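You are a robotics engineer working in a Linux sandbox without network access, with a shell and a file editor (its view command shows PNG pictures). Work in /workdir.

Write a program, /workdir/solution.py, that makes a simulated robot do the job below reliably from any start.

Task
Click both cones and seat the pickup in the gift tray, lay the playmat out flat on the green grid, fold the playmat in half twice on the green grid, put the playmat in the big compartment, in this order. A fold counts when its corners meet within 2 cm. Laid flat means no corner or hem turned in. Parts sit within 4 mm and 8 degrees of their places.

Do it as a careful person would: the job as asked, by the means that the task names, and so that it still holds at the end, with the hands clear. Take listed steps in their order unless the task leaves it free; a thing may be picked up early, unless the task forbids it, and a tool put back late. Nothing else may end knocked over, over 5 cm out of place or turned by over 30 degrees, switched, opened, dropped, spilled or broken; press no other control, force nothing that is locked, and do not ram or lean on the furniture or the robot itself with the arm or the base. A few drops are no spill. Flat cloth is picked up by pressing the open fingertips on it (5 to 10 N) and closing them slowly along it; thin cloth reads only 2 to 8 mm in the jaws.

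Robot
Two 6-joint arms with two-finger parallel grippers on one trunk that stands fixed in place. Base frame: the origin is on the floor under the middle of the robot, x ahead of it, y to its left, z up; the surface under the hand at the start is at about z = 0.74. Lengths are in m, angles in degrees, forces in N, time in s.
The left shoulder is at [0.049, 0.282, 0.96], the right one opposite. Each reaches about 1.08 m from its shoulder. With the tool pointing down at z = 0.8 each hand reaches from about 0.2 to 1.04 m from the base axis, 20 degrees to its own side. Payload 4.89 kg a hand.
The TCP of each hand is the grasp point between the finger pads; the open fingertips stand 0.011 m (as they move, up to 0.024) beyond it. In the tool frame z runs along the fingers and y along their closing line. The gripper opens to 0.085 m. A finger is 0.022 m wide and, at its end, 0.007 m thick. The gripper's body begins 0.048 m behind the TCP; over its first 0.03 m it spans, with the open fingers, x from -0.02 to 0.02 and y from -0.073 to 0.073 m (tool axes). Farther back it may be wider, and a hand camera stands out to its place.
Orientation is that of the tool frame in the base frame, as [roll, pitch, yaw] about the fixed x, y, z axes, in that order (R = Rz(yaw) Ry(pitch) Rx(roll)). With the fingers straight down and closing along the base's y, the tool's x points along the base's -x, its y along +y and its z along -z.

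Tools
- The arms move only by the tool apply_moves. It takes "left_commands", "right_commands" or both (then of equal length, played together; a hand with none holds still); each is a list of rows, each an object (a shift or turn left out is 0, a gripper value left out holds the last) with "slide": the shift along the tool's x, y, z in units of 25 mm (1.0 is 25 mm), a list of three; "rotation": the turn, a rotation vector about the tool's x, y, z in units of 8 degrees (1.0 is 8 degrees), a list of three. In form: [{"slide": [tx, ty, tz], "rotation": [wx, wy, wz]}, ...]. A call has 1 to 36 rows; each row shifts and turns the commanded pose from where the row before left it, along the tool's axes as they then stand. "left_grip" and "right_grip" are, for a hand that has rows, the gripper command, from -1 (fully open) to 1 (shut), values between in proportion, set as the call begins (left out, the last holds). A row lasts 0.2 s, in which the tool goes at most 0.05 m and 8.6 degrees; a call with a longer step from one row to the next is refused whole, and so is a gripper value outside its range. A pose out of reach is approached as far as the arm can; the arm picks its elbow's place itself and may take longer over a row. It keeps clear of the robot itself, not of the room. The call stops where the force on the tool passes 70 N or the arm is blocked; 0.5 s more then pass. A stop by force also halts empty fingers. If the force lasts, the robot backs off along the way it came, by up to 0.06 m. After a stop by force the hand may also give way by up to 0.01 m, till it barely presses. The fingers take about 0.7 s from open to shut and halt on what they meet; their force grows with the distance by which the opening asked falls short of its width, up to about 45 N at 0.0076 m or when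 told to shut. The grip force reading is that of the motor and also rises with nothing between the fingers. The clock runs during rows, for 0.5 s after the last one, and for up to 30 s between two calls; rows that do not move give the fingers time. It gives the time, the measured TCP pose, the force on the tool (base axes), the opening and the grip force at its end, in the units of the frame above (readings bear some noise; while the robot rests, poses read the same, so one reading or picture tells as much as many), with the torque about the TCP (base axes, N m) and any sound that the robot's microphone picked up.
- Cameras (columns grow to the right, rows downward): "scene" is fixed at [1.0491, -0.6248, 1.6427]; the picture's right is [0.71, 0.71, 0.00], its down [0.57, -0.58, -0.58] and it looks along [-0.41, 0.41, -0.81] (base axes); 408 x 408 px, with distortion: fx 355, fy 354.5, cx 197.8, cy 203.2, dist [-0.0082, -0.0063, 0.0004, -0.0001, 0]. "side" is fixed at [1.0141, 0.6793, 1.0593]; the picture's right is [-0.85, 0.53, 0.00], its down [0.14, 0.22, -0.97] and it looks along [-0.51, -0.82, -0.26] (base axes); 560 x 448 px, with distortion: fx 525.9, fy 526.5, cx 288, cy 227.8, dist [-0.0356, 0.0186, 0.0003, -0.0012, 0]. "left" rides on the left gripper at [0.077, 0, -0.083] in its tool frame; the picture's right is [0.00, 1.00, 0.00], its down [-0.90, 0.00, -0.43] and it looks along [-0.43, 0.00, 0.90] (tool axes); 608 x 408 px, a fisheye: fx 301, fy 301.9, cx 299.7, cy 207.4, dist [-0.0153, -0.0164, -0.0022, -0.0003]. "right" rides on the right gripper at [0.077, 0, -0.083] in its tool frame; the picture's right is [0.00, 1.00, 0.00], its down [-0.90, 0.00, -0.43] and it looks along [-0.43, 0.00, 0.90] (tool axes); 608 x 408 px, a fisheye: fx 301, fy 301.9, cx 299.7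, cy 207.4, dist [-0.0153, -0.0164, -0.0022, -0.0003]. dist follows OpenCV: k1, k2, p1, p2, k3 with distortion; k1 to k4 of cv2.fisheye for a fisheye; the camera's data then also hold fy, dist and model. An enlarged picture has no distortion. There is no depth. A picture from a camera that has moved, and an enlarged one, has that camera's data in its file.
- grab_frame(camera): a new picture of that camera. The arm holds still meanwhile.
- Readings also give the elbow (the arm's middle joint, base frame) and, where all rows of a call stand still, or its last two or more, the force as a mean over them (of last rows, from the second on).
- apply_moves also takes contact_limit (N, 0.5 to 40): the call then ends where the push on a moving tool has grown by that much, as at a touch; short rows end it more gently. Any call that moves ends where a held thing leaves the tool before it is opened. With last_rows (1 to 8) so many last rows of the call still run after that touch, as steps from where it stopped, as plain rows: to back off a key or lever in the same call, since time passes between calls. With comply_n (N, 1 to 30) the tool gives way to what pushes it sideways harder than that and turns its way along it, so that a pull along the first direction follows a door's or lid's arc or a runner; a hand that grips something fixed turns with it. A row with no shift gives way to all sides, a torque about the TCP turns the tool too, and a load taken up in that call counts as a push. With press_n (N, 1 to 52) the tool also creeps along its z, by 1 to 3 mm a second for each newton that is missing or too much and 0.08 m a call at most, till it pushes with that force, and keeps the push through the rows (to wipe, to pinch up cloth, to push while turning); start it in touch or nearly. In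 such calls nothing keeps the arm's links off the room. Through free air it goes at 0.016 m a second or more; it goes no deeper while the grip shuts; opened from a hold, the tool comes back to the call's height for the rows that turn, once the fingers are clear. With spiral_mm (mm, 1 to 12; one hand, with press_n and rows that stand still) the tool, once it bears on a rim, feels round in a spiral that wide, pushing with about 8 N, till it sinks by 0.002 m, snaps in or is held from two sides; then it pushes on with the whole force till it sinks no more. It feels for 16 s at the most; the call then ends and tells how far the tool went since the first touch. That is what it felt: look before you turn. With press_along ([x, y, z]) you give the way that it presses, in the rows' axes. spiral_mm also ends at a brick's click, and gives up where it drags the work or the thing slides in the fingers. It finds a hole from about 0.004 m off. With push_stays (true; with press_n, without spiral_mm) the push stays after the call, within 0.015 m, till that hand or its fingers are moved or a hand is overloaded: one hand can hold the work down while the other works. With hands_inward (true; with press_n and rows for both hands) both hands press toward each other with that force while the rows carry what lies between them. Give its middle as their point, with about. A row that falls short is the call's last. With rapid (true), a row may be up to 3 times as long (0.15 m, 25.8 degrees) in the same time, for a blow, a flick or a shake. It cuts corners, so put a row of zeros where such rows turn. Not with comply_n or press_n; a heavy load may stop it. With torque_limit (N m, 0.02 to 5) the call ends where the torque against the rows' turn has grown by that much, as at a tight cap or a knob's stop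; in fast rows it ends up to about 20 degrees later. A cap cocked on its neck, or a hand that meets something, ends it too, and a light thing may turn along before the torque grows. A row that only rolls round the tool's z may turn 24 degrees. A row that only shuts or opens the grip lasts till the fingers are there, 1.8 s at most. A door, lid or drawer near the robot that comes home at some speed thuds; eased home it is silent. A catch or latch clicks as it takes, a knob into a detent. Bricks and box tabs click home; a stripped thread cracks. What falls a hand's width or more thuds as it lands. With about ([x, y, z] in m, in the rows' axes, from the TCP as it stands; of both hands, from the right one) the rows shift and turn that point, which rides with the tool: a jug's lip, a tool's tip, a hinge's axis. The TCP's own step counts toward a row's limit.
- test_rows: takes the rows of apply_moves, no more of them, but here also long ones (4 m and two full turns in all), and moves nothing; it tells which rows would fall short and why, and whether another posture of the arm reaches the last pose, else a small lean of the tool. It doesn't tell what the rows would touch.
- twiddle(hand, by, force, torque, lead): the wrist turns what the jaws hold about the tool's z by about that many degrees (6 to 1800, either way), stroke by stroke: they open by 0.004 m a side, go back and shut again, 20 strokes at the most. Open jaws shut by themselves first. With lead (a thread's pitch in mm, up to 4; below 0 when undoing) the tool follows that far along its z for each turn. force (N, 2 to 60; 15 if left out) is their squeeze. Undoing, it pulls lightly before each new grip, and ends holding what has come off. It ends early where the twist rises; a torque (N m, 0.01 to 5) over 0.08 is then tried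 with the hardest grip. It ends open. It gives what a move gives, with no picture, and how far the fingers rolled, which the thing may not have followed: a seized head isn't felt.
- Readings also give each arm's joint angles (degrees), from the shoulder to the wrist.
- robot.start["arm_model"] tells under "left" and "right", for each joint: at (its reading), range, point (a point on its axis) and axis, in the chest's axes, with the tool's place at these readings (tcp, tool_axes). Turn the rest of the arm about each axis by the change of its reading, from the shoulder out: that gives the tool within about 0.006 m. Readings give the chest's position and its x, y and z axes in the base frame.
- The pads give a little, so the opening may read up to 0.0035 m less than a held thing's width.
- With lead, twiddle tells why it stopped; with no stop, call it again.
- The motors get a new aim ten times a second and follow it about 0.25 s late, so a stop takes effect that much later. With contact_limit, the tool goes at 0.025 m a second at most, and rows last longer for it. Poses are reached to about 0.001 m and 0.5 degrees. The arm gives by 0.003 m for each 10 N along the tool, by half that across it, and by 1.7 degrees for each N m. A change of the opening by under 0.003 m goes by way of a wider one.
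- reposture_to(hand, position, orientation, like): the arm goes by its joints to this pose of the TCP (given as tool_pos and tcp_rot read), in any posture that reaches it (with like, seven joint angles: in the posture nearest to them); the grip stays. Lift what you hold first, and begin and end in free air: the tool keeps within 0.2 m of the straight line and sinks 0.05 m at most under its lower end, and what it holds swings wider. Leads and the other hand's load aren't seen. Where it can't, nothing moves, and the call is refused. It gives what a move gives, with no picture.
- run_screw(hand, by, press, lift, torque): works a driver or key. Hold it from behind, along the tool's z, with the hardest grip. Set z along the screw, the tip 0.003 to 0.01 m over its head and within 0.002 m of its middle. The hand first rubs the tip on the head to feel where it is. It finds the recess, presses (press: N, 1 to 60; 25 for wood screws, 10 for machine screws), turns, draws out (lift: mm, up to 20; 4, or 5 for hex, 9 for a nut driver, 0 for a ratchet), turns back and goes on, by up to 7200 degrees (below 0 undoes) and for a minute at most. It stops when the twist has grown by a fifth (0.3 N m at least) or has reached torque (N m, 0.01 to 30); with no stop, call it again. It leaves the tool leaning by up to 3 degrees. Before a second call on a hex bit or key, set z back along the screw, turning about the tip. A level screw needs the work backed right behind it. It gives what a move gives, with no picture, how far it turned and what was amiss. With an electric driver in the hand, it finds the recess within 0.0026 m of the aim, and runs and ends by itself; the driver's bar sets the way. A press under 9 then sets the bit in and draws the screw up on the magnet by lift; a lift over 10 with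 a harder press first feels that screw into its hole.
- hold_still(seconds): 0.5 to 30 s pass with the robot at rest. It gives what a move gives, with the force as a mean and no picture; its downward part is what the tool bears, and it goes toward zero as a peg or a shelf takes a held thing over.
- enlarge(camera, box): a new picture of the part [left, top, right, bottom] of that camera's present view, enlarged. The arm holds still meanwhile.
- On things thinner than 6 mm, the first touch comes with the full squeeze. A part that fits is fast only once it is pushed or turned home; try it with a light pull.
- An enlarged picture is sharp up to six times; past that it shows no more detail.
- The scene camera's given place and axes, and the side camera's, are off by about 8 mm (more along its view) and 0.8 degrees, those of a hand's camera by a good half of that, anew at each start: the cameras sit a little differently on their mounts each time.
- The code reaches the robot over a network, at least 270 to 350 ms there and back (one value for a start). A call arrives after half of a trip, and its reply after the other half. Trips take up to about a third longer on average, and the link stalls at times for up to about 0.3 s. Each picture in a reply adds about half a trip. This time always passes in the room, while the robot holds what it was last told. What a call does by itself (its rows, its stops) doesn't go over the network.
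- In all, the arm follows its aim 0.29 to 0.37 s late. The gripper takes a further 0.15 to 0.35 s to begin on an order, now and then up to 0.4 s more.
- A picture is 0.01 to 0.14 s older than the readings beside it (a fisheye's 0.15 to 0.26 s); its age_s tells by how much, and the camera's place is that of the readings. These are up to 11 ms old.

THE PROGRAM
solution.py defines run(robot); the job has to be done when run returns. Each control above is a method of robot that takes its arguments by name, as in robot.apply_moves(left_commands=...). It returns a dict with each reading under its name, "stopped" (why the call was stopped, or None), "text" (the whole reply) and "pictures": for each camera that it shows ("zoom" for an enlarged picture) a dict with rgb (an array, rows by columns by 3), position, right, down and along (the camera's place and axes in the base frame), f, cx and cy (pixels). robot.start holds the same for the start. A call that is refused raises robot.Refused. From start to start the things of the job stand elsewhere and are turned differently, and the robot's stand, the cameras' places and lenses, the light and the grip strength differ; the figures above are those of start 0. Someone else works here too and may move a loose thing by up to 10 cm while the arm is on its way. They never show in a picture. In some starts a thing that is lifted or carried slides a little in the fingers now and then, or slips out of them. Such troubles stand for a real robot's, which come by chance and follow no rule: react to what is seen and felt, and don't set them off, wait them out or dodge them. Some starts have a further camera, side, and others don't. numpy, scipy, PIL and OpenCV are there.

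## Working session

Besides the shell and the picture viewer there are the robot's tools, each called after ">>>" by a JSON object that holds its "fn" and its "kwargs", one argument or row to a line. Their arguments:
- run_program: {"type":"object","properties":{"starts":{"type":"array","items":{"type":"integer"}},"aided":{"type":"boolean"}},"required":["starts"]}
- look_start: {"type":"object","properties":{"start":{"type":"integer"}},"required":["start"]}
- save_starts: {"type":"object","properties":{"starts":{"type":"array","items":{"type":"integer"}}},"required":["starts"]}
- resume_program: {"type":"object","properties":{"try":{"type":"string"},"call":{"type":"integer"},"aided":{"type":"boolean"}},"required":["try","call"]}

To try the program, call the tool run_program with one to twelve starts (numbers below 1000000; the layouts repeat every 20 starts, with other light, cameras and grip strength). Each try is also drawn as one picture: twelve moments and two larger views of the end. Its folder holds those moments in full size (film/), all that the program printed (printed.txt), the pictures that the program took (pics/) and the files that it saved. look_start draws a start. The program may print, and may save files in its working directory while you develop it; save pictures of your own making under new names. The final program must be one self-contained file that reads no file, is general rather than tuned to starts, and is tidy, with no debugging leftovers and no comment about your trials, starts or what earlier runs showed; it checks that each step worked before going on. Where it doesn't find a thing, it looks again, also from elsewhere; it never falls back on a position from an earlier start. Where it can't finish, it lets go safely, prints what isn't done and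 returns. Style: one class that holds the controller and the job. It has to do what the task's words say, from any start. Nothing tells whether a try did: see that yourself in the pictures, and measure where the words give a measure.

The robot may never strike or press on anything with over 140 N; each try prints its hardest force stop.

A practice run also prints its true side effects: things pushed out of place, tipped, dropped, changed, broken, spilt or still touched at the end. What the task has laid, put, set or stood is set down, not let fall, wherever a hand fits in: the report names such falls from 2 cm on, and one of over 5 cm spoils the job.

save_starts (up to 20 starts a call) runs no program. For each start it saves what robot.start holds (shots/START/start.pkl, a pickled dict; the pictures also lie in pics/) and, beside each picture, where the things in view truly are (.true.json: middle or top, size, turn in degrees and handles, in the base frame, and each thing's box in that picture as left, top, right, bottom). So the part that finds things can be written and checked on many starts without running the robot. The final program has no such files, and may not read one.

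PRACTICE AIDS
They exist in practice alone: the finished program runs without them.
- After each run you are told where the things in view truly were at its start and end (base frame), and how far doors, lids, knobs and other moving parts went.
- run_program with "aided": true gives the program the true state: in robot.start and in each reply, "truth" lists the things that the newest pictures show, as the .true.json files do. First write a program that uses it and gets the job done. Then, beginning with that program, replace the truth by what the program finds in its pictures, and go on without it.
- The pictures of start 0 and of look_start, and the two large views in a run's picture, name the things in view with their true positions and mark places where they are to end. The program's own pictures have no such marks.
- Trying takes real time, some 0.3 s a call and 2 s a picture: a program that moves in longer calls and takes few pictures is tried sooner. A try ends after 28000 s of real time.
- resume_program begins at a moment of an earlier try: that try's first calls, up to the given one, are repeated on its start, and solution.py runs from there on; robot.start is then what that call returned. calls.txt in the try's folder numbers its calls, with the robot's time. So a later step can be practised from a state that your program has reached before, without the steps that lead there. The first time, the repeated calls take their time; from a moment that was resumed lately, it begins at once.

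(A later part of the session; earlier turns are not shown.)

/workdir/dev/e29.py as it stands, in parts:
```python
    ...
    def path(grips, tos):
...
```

View /workdir/view/v1.png

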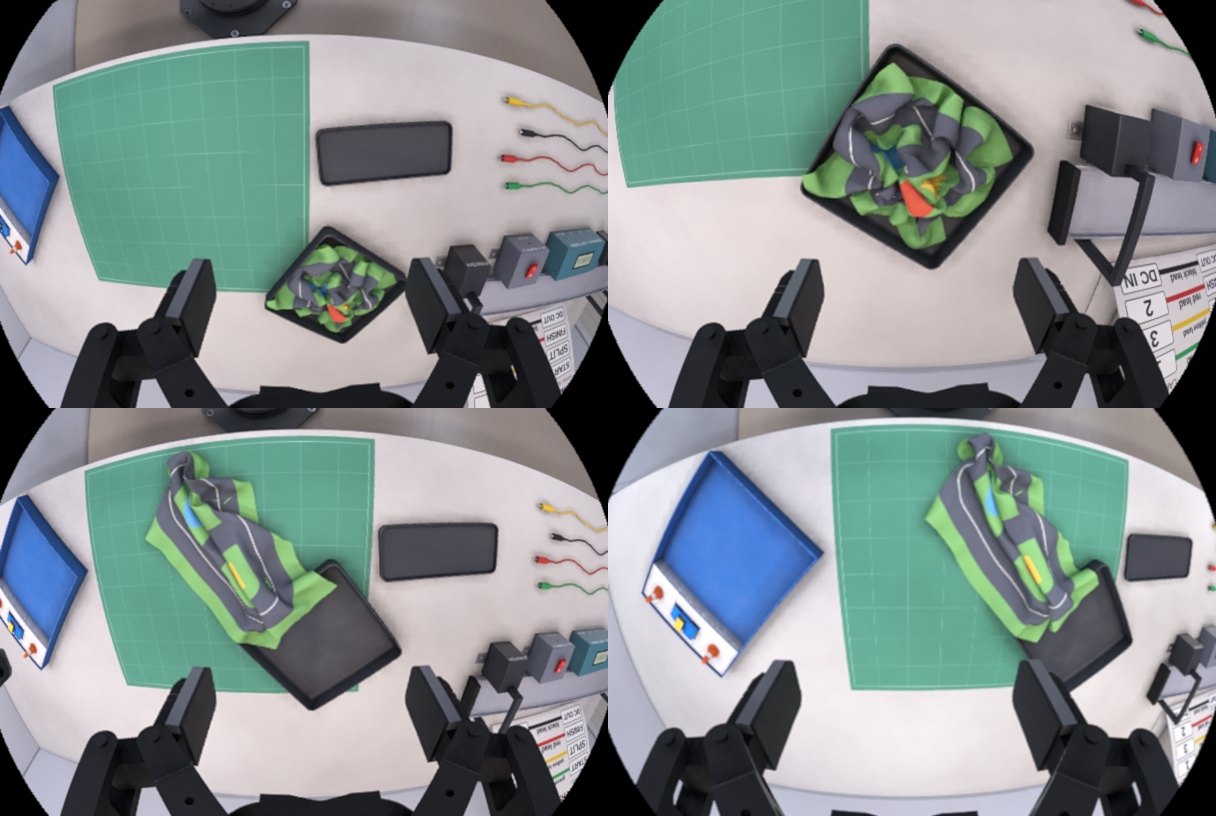

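```bash
cd /workdir && for d in runs/052_start* runs/054_start*; do echo "== $d $(cat $d/printed.txt | tail -1 | cut -c1-90)"; grep -E "spread plan|tauten|smooth|START OVER|folded|stowed [0-9]|LAY DOWN|PROBLEM|lopsided|onto grid" $d/log.txt | awk '{printf "%s ", $2; if ($2=="spread") printf "(%s %s %s) ", $4,$5,$6; if ($2=="tauten") printf "(%s) ", $3} END {print ""}'; done
```

```text
== runs/052_start200 
spread (0.32 24 0) spread (0.12 24 0) tauten (0.023) tauten (0.006) lopsided folded folded stowed 
== runs/052_start201 
spread (0.48 35 0) spread (0.38 34 0) tauten (0.009) lopsided folded folded stowed 
== runs/052_start202 
spread (0.41 28 0) spread (0.14 28 0) tauten (0.011) tauten (0.007) lopsided folded folded stowed START LAY spread (1.9 -66 0) spread (2.12 -58 0) spread (2.06 -58 0) spread (1.98 -239 -180) spread (1.12 -266 -180) spread (0.93 -266 -180) spread (0.84 -263 -270) spread (0.94 -264 -270) tauten (0.038) tauten (0.013) tauten (0.009) lopsided folded folded stowed 
== runs/052_start203 
spread (0.99 27 0) spread (0.76 28 0) tauten (0.035) tauten (0.033) tauten (0.033) tauten (0.034) smooth spread (0.36 -178 -180) spread (0.36 -179 -180) spread (0.34 -180 -180) tauten (0.034) tauten (0.033) tauten (0.036) tauten (0.038) smooth onto spread (0.16 1 0) tauten (0.035) tauten (0.037) tauten (0.036) tauten (0.034) smooth spread (0.35 -179 -180) spread (0.43 -180 -180) spread (0.52 -182 -180) tauten (0.036) tauten (0.034) tauten (0.033) tauten (0.035) smooth onto spread (0.01 2 0) tauten (0.016) tauten (0.025) tauten (0.01) smooth tauten (0.01) tauten (0.007) lopsided folded folded stowed 
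== runs/052_start204 
spread (0.61 36 0) spread (0.16 32 0) tauten (0.022) tauten (0.007) lopsided folded folded stowed 
== runs/052_start205 
spread (0.68 30 0) spread (0.29 29 0) tauten (0.007) tauten (0.006) lopsided folded folded stowed 
== runs/052_start206 
spread (0.3 25 0) spread (0.12 24 0) tauten (0.01) tauten (0.007) lopsided folded folded stowed 
== runs/052_start207 
spread (0.59 33 0) spread (0.33 32 0) tauten (0.023) tauten (0.009) lopsided folded folded stowed 
== runs/052_start208 
spread (0.53 22 0) spread (0.18 21 0) spread (0.36 -196 -180) tauten (0.034) tauten (0.02) tauten (0.015) smooth tauten (0.034) tauten (0.016) onto tauten (0.012) lopsided folded folded stowed START LAY LAY LAY LAY LAY LAY LAY LAY PROBLEM 
== runs/052_start209 
spread (1.22 18 0) spread (0.27 19 0) tauten (0.015) lopsided folded folded stowed 
== runs/052_start210 
spread (0.47 28 0) spread (0.41 27 0) tauten (0.008) lopsided folded folded stowed START LAY LAY LAY LAY LAY LAY LAY LAY LAY PROBLEM 
== runs/052_start211 
spread (0.46 26 0) spread (0.14 26 0) tauten (0.024) tauten (0.011) tauten (0.006) lopsided folded START spread (1.36 -90 -180) spread (0.86 -180 -180) spread (1.06 -172 -180) spread (1.69 88 0) spread (1.72 -60 0) spread (1.93 2 0) spread (0.68 -211 -180) tauten (0.031) tauten (0.011) tauten (0.003) onto tauten (0.004) lopsided folded folded stowed START LAY LAY LAY LAY PROBLEM 
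== runs/054_start212 
spread (0.3 33 0) spread (0.22 31 0) tauten (0.009) tauten (0.006) lopsided folded folded stowed 
== runs/054_start213 
spread (0.25 28 0) spread (0.14 27 0) tauten (0.01) tauten (0.008) lopsided folded folded stowed 
== runs/054_start214 
spread (0.29 23 0) spread (0.11 21 0) tauten (0.008) tauten (0.008) lopsided folded folded stowed 
== runs/054_start215 
spread (1.21 36 0) spread (1.47 36 0) tauten (0.038) tauten (0.01) lopsided folded folded stowed 
== runs/054_start216 
spread (0.38 28 0) spread (0.85 29 0) tauten (0.043) tauten (0.01) tauten (0.01) lopsided folded folded stowed 
== runs/054_start217 
spread (0.62 28 0) spread (0.19 27 0) tauten (0.007) tauten (0.005) lopsided folded folded stowed 
== runs/054_start218 
spread (0.34 31 0) spread (0.26 30 0) spread (0.24 29 0) tauten (0.04) tauten (0.034) tauten (0.044) tauten (0.016) smooth tauten (0.013) onto lopsided folded folded START LAY spread (1.3 58 0) spread (1.48 57 0) spread (1.98 -137 -180) spread (2.11 -136 -180) LAY spread (2.75 -5 0) LAY spread (2.42 -138 -180) spread (2.41 -140 -180) spread (2.12 -140 -180) LAY spread (3.16 -140 -180) spread (2.66 -140 -180) LAY spread (2.21 -138 -180) LAY spread (3.13 -4 0) spread (0.71 -146 -180) spread (0.37 1 0) PROBLEM 
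== runs/054_start219 
spread (0.49 30 0) spread (0.4 28 0) tauten (0.02) tauten (0.015) tauten (0.025) tauten (0.011) smooth tauten (0.015) lopsided folded folded stowed 
== runs/054_start220 
spread (0.2 22 0) spread (0.1 21 0) tauten (0.012) tauten (0.007) lopsided folded folded stowed START LAY spread (3.36 -43 0) spread (2.63 -56 0) spread (2.31 -253 -360) LAY spread (2.6 -254 -180) spread (1.94 -253 -180) spread (0.9 10 0) spread (0.74 9 0) spread (0.99 8 0) spread (0.35 -176 -180) spread (0.51 -259 -360) spread (0.5 -261 -360) tauten (0.041) tauten (0.022) tauten (0.018) tauten (0.014) lopsided folded folded stowed 
== runs/054_start221 
spread (0.22 28 0) spread (0.16 28 0) tauten (0.012) tauten (0.006) lopsided folded folded stowed 
== runs/054_start222 
spread (0.22 14 0) spread (0.07 13 0) tauten (0.007) tauten (0.006) lopsided folded folded stowed 
== runs/054_start223 
spread (0.28 33 0) spread (0.39 32 0) tauten (0.013) tauten (0.009) lopsided folded folded stowed 
```

```bash
cd /workdir && cat src/a_head.py
```

```text
"""Packs the road gift set: cones and pickup into the gift tray, then the playmat, laid flat and folded twice.

Hand poses are vectors [x, y, z, yaw, tilt_x, tilt_y]: fingers down, turned by yaw about the vertical and then
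tilted by the rotation vector (tilt_x, tilt_y, 0).  At yaw 0 the jaws close along y and the camera looks ahead.
"""
import itertools
import math

import cv2
import numpy as np
from scipy import ndimage
from scipy.optimize import least_squares
from scipy.spatial.transform import Rotation

HANDS = ('left', 'right')
SIDE = {'left': 1, 'right': -1}
TABLE = 0.74
TRAVEL = TABLE + 0.14
OPEN = 0.085

GRID = np.array([0.42, 0.46])
GRID_CELLS = (8, 9)
GRID_MARGIN = 0.01      # From the grid to the table's near edge.
TRAY = np.array([0.24, 0.31])
TRAY_RIM = 0.035
TRAY_WALL = 0.003
INSERT_TOP = TABLE + 0.030
INSERT_Y = -0.1135
INSERT_DEPTH = 0.077
PEG_X = 0.0778
PEG_HEIGHT = 0.011
POCKET = np.array([0.070, 0.036])
POCKET_DEPTH = 0.008
COMPARTMENT = np.array([0.234, 0.227])
COMPARTMENT_Y = 0.038
TRAY_FLOOR = 0.004
SLOTS = (('cone', -PEG_X), ('cone', PEG_X), ('pickup', 0))

MAT = np.array([0.355, 0.297])
FLAT = np.array([0.361, 0.304])     # How large the mat shows from above: flat, folded once and folded twice.
DOUBLED = np.array([0.298, 0.174])
QUARTERED = np.array([0.149, 0.174])
CORNER_BORDER = 0.059               # From the tip of a flat corner to the printed road.
LAYER = 0.002
MAP_STEP = 0.001

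SHUT_TIP = 0.024
PINCH = 0.044           # Opening with which cloth is pinched up.
PINCH_DEPTH = 0.04      # From the hem to the middle of the pinch.
PINCH_INSET = 0.024     # From a corner along the hem to the middle of the pinch.
EVEN = {1: 0.009, -1: 0.001}        # How lopsided the mat looks to each side's camera when it hangs evenly by its middle.
HEM_PULL = 0.04         # How far a laid hem is brushed outward.
HANG = 0.385            # Height from which the mat hangs free.
# Height over the mat's hanging length, and distance from the table's edge, of the hands that draw it up over that edge.
EDGE_DRAW = [(0.04, -0.065), (-0.13, -0.065), (-0.12, 0.03), (-0.135, 0.12), (-0.183, 0.23)]
OVERHANG = {2: 0.02, 4: 0.023}      # How far so many layers jut over the table's edge to be clamped.
CLAMP_OFFSET = 0.018    # From the middle of the folded mat's hems toward its corners, where it is carried.

# Hue range (degrees), least saturation and least value of each colour.
COLOURS = {
    'orange': (9, 36, 0.42, 0.22),
    'shaded orange': (2, 36, 0.33, 0.06),
    'yellow': (38, 75, 0.28, 0.28),
    'glaring yellow': (48, 80, 0.14, 0.7),
    'lime': (75, 132, 0.17, 0.15),
    'road': (190, 275, 0.07, 0.18),
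    'pond': (170, 222, 0.25, 0.55),
    'teal': (138, 180, 0.20, 0.18),
    'blue': (195, 235, 0.42, 0.15),
    'bluish': (200, 232, 0.20, 0.30),
}


def ring(radius, z, count=48):
    a = np.linspace(0, 2 * math.pi, count, endpoint=False)
    return np.stack([radius * np.cos(a), radius * np.sin(a), np.full(count, z)], 1)


def block(xs, ys, zs):
    return np.array(list(itertools.product(xs, ys, zs)), float)


# Points whose convex hull is the outline of a thing, in its own frame (origin under its middle).
CONE = np.vstack([ring(0.0129, 0.0005), ring(0.0129, 0.003), ring(0.0035, 0.039)])
CONE_TAPER = 0.31
ROOF = block((-0.0054, 0.0106), (-0.0121, 0.0121), (0.0268,))
BODY = np.vstack([block((-0.0321, 0.0321), (-0.0137, 0.0137), (0.006, 0.013)), block((-0.0319, -0.008), (-0.0129, 0.0129), (0.0215,))])
PICKUP = np.vstack([BODY, ROOF])
SHAPE = {'cone': CONE, 'pickup': PICKUP}
TRAY_BOX = block((-TRAY[0] / 2, TRAY[0] / 2), (-TRAY[1] / 2, TRAY[1] / 2), (0.0, TRAY_RIM))


def toppled(points, turn, tip):
    """A model turned about the vertical, tipped toward its +x and laid on the ground with its middle over the origin."""
    points = Rotation.from_euler('zy', [turn, tip], degrees=True).apply(points)
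    return points - [*(points.min(0) + points.max(0))[:2] / 2, points[:, 2].min()]


FALLEN = {'cone': [toppled(CONE, 0, 104.6)],
          'pickup': [toppled(PICKUP, *way) for way in ((90, 90), (-90, 90), (90, 180), (0, 90), (180, 90))]}


def heading(degrees):
    return np.array([math.cos(math.radians(degrees)), math.sin(math.radians(degrees))])


def bearing(vector):
    return math.degrees(math.atan2(vector[1], vector[0]))


def turned(points, degrees):
    c, s = heading(degrees)
    return np.asarray(points, float) @ np.array([[c, s], [-s, c]])


def wrap(degrees, period=360):
    return (degrees + period / 2) % period - period / 2


def norm(vector):
    return np.linalg.norm(vector, axis=-1)


def cross(a, b):
    return a[..., 0] * b[..., 1] - a[..., 1] * b[..., 0]


def rectangle(frame, size):
    """Corners, counter-clockwise, of a rectangle whose middle and turn are frame = (x, y, yaw)."""
    return frame[:2] + turned(np.array([[-1, -1], [1, -1], [1, 1], [-1, 1]]) * np.asarray(size) / 2, frame[2])


def outside(frame, size, points):
    """How far points lie outside such a rectangle (below 0 inside it)."""
    d = np.abs(turned(np.asarray(points)[..., :2] - frame[:2], -frame[2])) - np.asarray(size) / 2
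    return norm(np.maximum(d, 0)) + np.minimum(d.max(-1), 0)


def spin(yaw):
    return Rotation.from_euler('z', yaw, degrees=True)


def pose(xy, z, yaw=0.0, tilt=(0.0, 0.0)):
    return np.array([xy[0], xy[1], z, yaw, tilt[0], tilt[1]], float)


def attitude(p):
    return Rotation.from_rotvec([p[4], p[5], 0], degrees=True) * Rotation.from_euler('yz', [180, p[3]], degrees=True)


def pose_of(position, turn):
    fingers = turn.apply([0, 0, 1])
    axis = np.cross([0, 0, -1], fingers)
    tilt = axis / max(norm(axis), 1e-9) * math.degrees(math.atan2(norm(axis), -fingers[2]))
    upright = Rotation.from_rotvec(-tilt, degrees=True) * turn
    return np.array([*position, bearing(upright.apply([-1, 0, 0])), *tilt[:2]])


def leaning(p, way, degrees):
    """An upright pose leant about its shut fingertips, so that the fingers point toward a compass direction."""
    x, y = heading(way)
    leant = p + [0, 0, 0, 0, degrees * y, -degrees * x]
    leant[:3] += attitude(p).apply([0, 0, SHUT_TIP]) - attitude(leant).apply([0, 0, SHUT_TIP])
    return leant


def slanted(tip, way, side, lean, splay=0, opening=0):
    """A pose whose jaws close across a hem that faces away from a direction, with the camera on one side (1: left).

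    The fingers point in that direction by lean and toward the other side by splay; tip places the rear fingertip.
    """
    x, y = heading(way)
    upright = attitude(leaning(pose((0, 0), 0, way - 90 * side), way - 90 * side, splay))
    turn = Rotation.from_rotvec(lean * np.array([y, -x, 0]), degrees=True) * upright
    return pose_of(tip - turn.apply([0, -side * opening / 2, tip_length(opening)]), turn)


def tip_length(width):
    """How far the fingertips stand beyond the TCP at this opening."""
    return SHUT_TIP - 0.013 * (max(width - 0.01, 0) / 0.075) ** 2


def gripper_blocks(width):
    """Convex pieces, in the tool frame, that cover the gripper at this opening."""
    tip, half = tip_length(width), width / 2
    pieces = [block((-0.02, 0.02), (-0.03, 0.03), (-0.048, -0.06))]
    for side in (-1, 1):
        pad = np.vstack([block((-0.0115, 0.0115), (half - 0.0005, half + 0.009), (tip + 0.0005,)),
                         block((-0.0115, 0.0115), (half - 0.0005, half + 0.016), (tip - 0.02, tip - 0.04))])
        links = np.vstack([block((-0.018, 0.018), (half, half + 0.02), (tip - 0.036,)),
                           block((-0.012, 0.012), (half + 0.034,), (tip - 0.04,)),
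                           block((-0.018, 0.018), (0.008, 0.045), (-0.06,))])
        pieces += [pad * [1, side, 1], links * [1, side, 1]]
    return pieces


def gripper_balls(p):
    """Middles and radii of balls that cover the gripper, its camera and the wrist at this pose."""
    balls = np.array([(0, 0.02, 0.01, 0.012), (0, -0.02, 0.01, 0.012), (0, 0.038, -0.035, 0.024), (0, -0.038, -0.035, 0.024),
                      (0.08, 0, -0.09, 0.028), (-0.046, 0, -0.115, 0.022),
                      *[(0, 0, -back, 0.043) for back in (0.07, 0.11, 0.15, 0.19, 0.24, 0.27)]])
    return p[:3] + attitude(p).apply(balls[:, :3]), balls[:, 3]


def project(pic, points):
    x, y, z = np.moveaxis((np.asarray(points, float) - pic['position']) @ pic['axes'], -1, 0)
    if pic['dist'] is None:
        scale = 1 / np.maximum(z, 1e-6)
    else:
        r = np.hypot(x, y) + 1e-12
        angle = np.arctan2(r, z)
        scale = np.where(angle < 1.03, angle * np.polyval([*pic['dist'][::-1], 1], angle ** 2), 1e3) / r
    return np.stack([x, y], -1) * scale[..., None] * pic['focus'] + pic['centre']


def on_plane(pic, pixels, z=TABLE):
    """Where the rays of these pixels meet the level plane at height z."""
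    xy = (np.asarray(pixels, float) - pic['centre']) / pic['focus']
    if pic['dist'] is not None:
        bent = angle = norm(xy) + 1e-12
        for _ in range(6):
            angle = bent / np.polyval([*pic['dist'][::-1], 1], angle ** 2)
        xy = xy * (np.tan(np.minimum(angle, 1.5)) / bent)[..., None]
    rays = np.concatenate([xy, np.ones_like(xy[..., :1])], -1) @ pic['axes'].T
    return pic['position'][:2] + rays[..., :2] * ((z - pic['position'][2]) / np.minimum(rays[..., 2], -1e-3))[..., None]


def at_height(xy, z):
    xy = np.asarray(xy, float)
    return np.concatenate([xy[..., :2], np.full(xy.shape[:-1] + (1,), z)], -1)


def lattice(frame, size, step):
    """Table points that cover a rectangle, as an array [along its x, along its y, 2]."""
    u, v = (np.arange(-round(s / step / 2), round(s / step / 2) + 1) * step for s in size)
    return frame[:2] + turned(np.stack(np.meshgrid(u, v, indexing='ij'), -1), frame[2])


def sample(pic, image, points):
    uv = project(pic, points).astype(np.float32)
    return cv2.remap(image.astype(np.float32), uv[..., 0], uv[..., 1], cv2.INTER_LINEAR)


def colour(pic, name):
    low, high, saturation, value = COLOURS[name]
    h, s, v = np.moveaxis(pic['hsv'], -1, 0)
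    return (h > low) & (h < high) & (s > saturation) & (v > value)


def disc(radius):
    return cv2.getStructuringElement(cv2.MORPH_ELLIPSE, (2 * int(radius) + 1,) * 2)


def grown(mask, radius):
    return cv2.dilate(mask.astype(np.uint8), disc(radius)) > 0


def shrunk(mask, radius):
    return cv2.erode(mask.astype(np.uint8), disc(radius)) > 0


def cleaned(mask, radius):
    return grown(shrunk(mask, radius), radius)


def patches(mask, gap, least):
    """The parts of a mask that lie over gap pixels apart and have at least so many pixels, largest first."""
    labels, count = ndimage.label(grown(mask, gap / 2))
    sizes = np.bincount(labels[mask], minlength=count + 1)
    return [mask & (labels == k) for k in np.argsort(-sizes) if k and sizes[k] >= least]


def outline(mask):
    contours, _ = cv2.findContours(mask.astype(np.uint8), cv2.RETR_EXTERNAL, cv2.CHAIN_APPROX_NONE)
    return np.vstack([c[:, 0] for c in contours]).astype(float)


def read(chart, name, points):
    """A chart's mask at these table points."""
    index = np.clip(np.round((points - chart['points'][0, 0]) / MAP_STEP).astype(int), 0, np.array(chart[name].shape) - 1)
    return chart[name][index[..., 0], index[..., 1]]


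def rim_of(chart, mask):
    """The outline of a patch of a chart, counter-clockwise, as table points one map step apart."""
    rim = chart['points'][0, 0] + outline(mask)[:, ::-1] * MAP_STEP
    if cross(rim, np.roll(rim, -1, 0)).sum() < 0:
        rim = rim[::-1]
    rim = ndimage.gaussian_filter1d(rim, 1.5, axis=0, mode='wrap')
    run = np.append(0, np.cumsum(norm(np.diff(rim, axis=0))))
    return np.stack([np.interp(np.arange(0, run[-1], MAP_STEP), run, values) for values in rim.T], 1)


def silhouette(pic, points):
    mask = np.zeros(pic['rgb'].shape[:2], np.uint8)
    pixels = project(pic, points)
    pixels = pixels[np.abs(pixels).max(1) < 2e4]
    if len(pixels) > 2:
        cv2.fillConvexPoly(mask, cv2.convexHull(pixels.round().astype(np.int32)), 1)
    return mask > 0


def fit_outline(pic, shapes, place, turn, free, noise=0.0004):
    """Shifts and turns a model till its convex outlines match those of the masks in shapes = [(mask, points)].

    free lists the degrees of freedom: 0 to 2 shift along, 3 to 5 turn about, the model's own axes.
    Gives the place, the turn and the mean misfit in metres.
    """
    eye, level = pic['position'], place[2]
    ways = ring(1, 0, 72)[:, :2].T
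    seen, clear = [], []
    for mask, _ in shapes:
        pixels = outline(mask)
        extents = on_plane(pic, pixels, level) @ ways
        u, v = pixels[extents.argmax(0)].astype(int).T
        seen.append(extents.max(0))
        clear.append(~pic['hidden'][v, u])
    clear = np.concatenate(clear)

    def moved(values):
        step = np.zeros(6)
        step[list(free)] = values
        return place + turn.apply(step[:3]), turn * Rotation.from_rotvec(step[3:] * 20)

    def misfit(values):
        p, r = moved(values)
        rays = [r.apply(points) + p - eye for _, points in shapes]
        excess = np.concatenate([((eye[:2] + ray[:, :2] * ((level - eye[2]) / ray[:, 2:])) @ ways).max(0) - extent
                                 for ray, extent in zip(rays, seen)]) / noise
        return np.append(np.where(clear, excess, np.minimum(excess, 0)), values * 30)

    values = np.zeros(len(free))
    for loss in ('soft_l1', 'cauchy'):
        values = least_squares(misfit, values, loss=loss, x_scale=0.001, max_nfev=40).x
    errors = np.minimum(np.abs(misfit(values)[:len(clear)]), 15) * noise
    return *moved(values), errors.sum() / clear.sum() if clear.mean() > 0.3 else 1.0


def yaw_of(turn):
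    return bearing(turn.apply([1, 0, 0]))


def require(condition, problem):
    if not condition:
        raise RuntimeError(problem)
```

```bash
cd /workdir && cat > dev/a70.py <<'EOF'
"""Montage of the charts of a logging run: run, first, last."""
import sys, glob, cv2, numpy as np, os
ims = []
for spec in sys.argv[2:]:
    run, first, last = spec.split(':')
    for f in sorted(glob.glob(f'runs/{run}/x_*.png'), key=lambda f: int(os.path.basename(f).split('_')[1])):
        n = int(os.path.basename(f).split('_')[1])
        if int(first) <= n <= int(last) and 'mid' not in f:
            im = cv2.imread(f)
            im = cv2.resize(im, (320, int(320 * im.shape[0] / im.shape[1])), interpolation=cv2.INTER_AREA)
            ims.append(cv2.putText(im, f'{run[-3:]} {os.path.basename(f)[2:-4]}', (3, 14), 0, 0.5, (255, 0, 255)))
while len(ims) % 6: ims.append(ims[0] * 0)
cv2.imwrite(sys.argv[1], np.vstack([np.hstack(ims[k:k + 6]) for k in range(0, len(ims), 6)]))
EOF
python3 dev/a70.py view/v1.png 054_start218:1:20 052_start203:1:6 054_start215:1:6; grep -vE "^STATE|rubbed|pinched" runs/054_start218/log.txt | sed -n '/towed/,/START OVER/p' | cut -c1-230
```

```text
155.4 towed left [0.3765, -0.1309, 0.7815, -0.0, -0.1, 0.0] F [1.4, 0.0, 0.7] w 0.0031 gf 30.1 []
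161.8 flatness [ 0.525 -0.096 37.093] [0.332 0.186] 0.436 [0.022 0.059 0.055 0.004] -0.001 -0.006 False False
161.8 spread plan 0.34 31 0 (np.False_, -0.011, np.float64(204.45818445965512)) {-1: array([ 0.644, -0.085]), 1: array([0.578, 0.024])}
161.8 rub [[[0.666, -0.074], [0.737, -0.171]], [[0.596, 0.051], [0.6, 0.068]]] {'left': array([29.,  0.,  0.]), 'right': array([29.,  0.,  0.])}
182.2 flatness [ 0.567 -0.121 43.804] [0.349 0.264] 0.625 [0.023 0.052 0.055 0.007] -0.001 -0.025 False False
182.2 spread plan 0.26 30 0 (np.False_, -0.011, np.float64(125.40342888345262)) {-1: array([ 0.692, -0.146]), 1: array([0.577, 0.038])}
182.2 rub [[[0.721, -0.134], [0.755, -0.168]], [[0.602, 0.077], [0.612, 0.083]]] {'left': array([29.,  0.,  0.]), 'right': array([29.,  0.,  0.])}
199.8 flatness [ 0.573 -0.122 43.061] [0.355 0.267] 0.646 [0.022 0.054 0.055 0.008] -0.001 -0.015 False False
199.8 spread plan 0.24 29 0 (np.False_, -0.011, np.float64(126.20403278860266)) {-1: array([ 0.699, -0.147]), 1: array([0.587, 0.041])}
225.8 stretched 0.11
249.1 flatness [ 0.542 -0.119 -1.417] [0.362 0.307] 0.943 [0.058 0.055 0.053 0.04 ] 0.016 -0.022 True False
249.1 tauten 0.04 2 3 0.014
249.1 rub [[[0.687, 0.008], [0.709, 0.008]], [[0.414, 0.005], [0.387, 0.004]]] {'left': array([-89.,   0.,   0.]), 'right': array([91.,  0.,  0.])}
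267.2 flatness [ 0.541 -0.119 -0.368] [0.369 0.306] 0.977 [0.057 0.057 0.064 0.039] 0.021 -0.017 True False
267.2 tauten 0.034 0 3 0.025
267.2 rub [[[0.386, -0.24], [0.386, -0.257]], [[0.391, -0.01], [0.391, 0.015]]] {'left': array([-1.,  0.,  0.]), 'right': array([-1.,  0.,  0.])}
283.2 flatness [ 0.507 -0.077 -5.599] [0.373 0.301] 0.943 [0.055 0.057 0.063 0.043] 0.011 0.028 True False
283.2 tauten 0.044 1 3 0.044
283.2 rub [[[0.642, -0.211], [0.656, -0.226]], [[0.407, 0.058], [0.381, 0.088]]] {'left': array([41.,  0.,  0.]), 'right': array([41.,  0.,  0.])}
299.6 flatness [  0.52   -0.074 -10.237] [0.359 0.302] 0.939 [0.06  0.059 0.063 0.052] 0.022 0.014 True False
299.6 tauten 0.016 2 3 -0.008
299.6 smooth [0.377 0.098]
316.2 flatness [  0.52   -0.073 -10.448] [0.359 0.302] 0.943 [0.06  0.059 0.063 0.056] 0.022 0.014 True False
316.2 tauten 0.013 0 2 -0.013
316.2 rub [[[0.351, -0.167], [0.338, -0.174]], [[0.687, 0.027], [0.7, 0.035]]] {'left': array([-60.,   0.,   0.]), 'right': array([120.,   0.,   0.])}
335.3 flatness [ 0.519 -0.073 -8.881] [0.37  0.308] 0.995 [0.06  0.059 0.064 0.055] 0.022 0.023 True False
335.3 onto grid [0.035 0.   ]
335.3 rub [[[0.65, -0.221], [0.685, -0.221]], [[0.698, 0.034], [0.733, 0.034]]] {'left': array([-11.,   0.,   0.]), 'right': array([-11.,   0.,   0.])}
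352.5 flatness [ 0.552 -0.073 -9.191] [0.37  0.308] 0.996 [0.057 0.059 0.063 0.055] 0.022 -0.002 True True
352.5 fold plan 170 (-0.01, np.float64(159.6094816888588))
373.2 lopsided {-1: np.float64(-0.0020000000000000018), 1: np.float64(0.0050000000000000044)} [0.0024, 0.0023]
396.5 folded [[0.302, 0.174], [0.294, 0.176]] [0.06  0.062] [0.182 0.313]
396.5 misses {-1: np.float64(-0.06380819690033185), 1: np.float64(-0.051158094433156276)}
396.5 rub [[[0.421, -0.162], [0.356, -0.142]], [[0.408, -0.032], [0.356, -0.012]]] {'left': array([  6., -10.,  -1.]), 'right': array([ 6., 10.,  1.])}
413.9 misses {-1: np.float64(-0.0013176915990312232), 1: np.float64(-0.006500231458131889)}
413.9 rub [[[0.358, -0.141], [0.356, -0.141]], [[0.364, -0.013], [0.356, -0.013]]] {'left': array([ -2., -10.,   0.]), 'right': array([-2., 10., -0.])}
429.7 misses {-1: np.float64(8.072284669796703e-05), 1: np.float64(-0.003337897234016729)}
429.7 stance {'left': (38, 8), 'right': (30, 8)} {'left': np.float64(-0.03352615614003701), 'right': np.float64(-0.14410184238604618)}
452.8 clamped left [0.3113, -0.0304, 0.7628, -93.1512, -8.7637, -37.6165] F [0.6, -0.4, 3.1] w 0.0024 gf 29.7 []
452.8 clamped right [0.3144, -0.1478, 0.7674, 91.942, 8.4862, -30.3657] F [2.1, 0.4, 7.9] w 0.0029 gf 29.5 []
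473.1 folded [[0.158, 0.177], [0.14, 0.171]] [0.024 0.059] [0.164 0.182]
491.6 steered right [0.4612, -0.1078, 0.7589, -90.0003, 0.1, -0.3] F [1.5, 0.0, 6.9] w 0.0717 gf 2.1 []
497.2 misses {-1: np.float64(-0.08816954893776241), 1: np.float64(-0.08993455253094751)}
512.3 steered right [0.3717, -0.086, 0.7593, 0.5003, 0.2017, -0.1982] F [2.4, -0.6, 7.5] w 0.0712 gf 2.0 []
517.9 misses {-1: np.float64(-0.0032331581258421282), 1: np.float64(-0.0023259934209645117)}
526.2 stow plan -77 [  0.569  -0.511 283.153]
526.2 stance {'right': (42, 0)} {'right': np.float64(-0.07168357265950581)}
547.7 clamped right [0.3104, -0.072, 0.7639, 89.961, 0.0809, -42.6] F [1.4, -0.5, 7.1] w 0.0044 gf 29.9 []
574.4 START OVER
```

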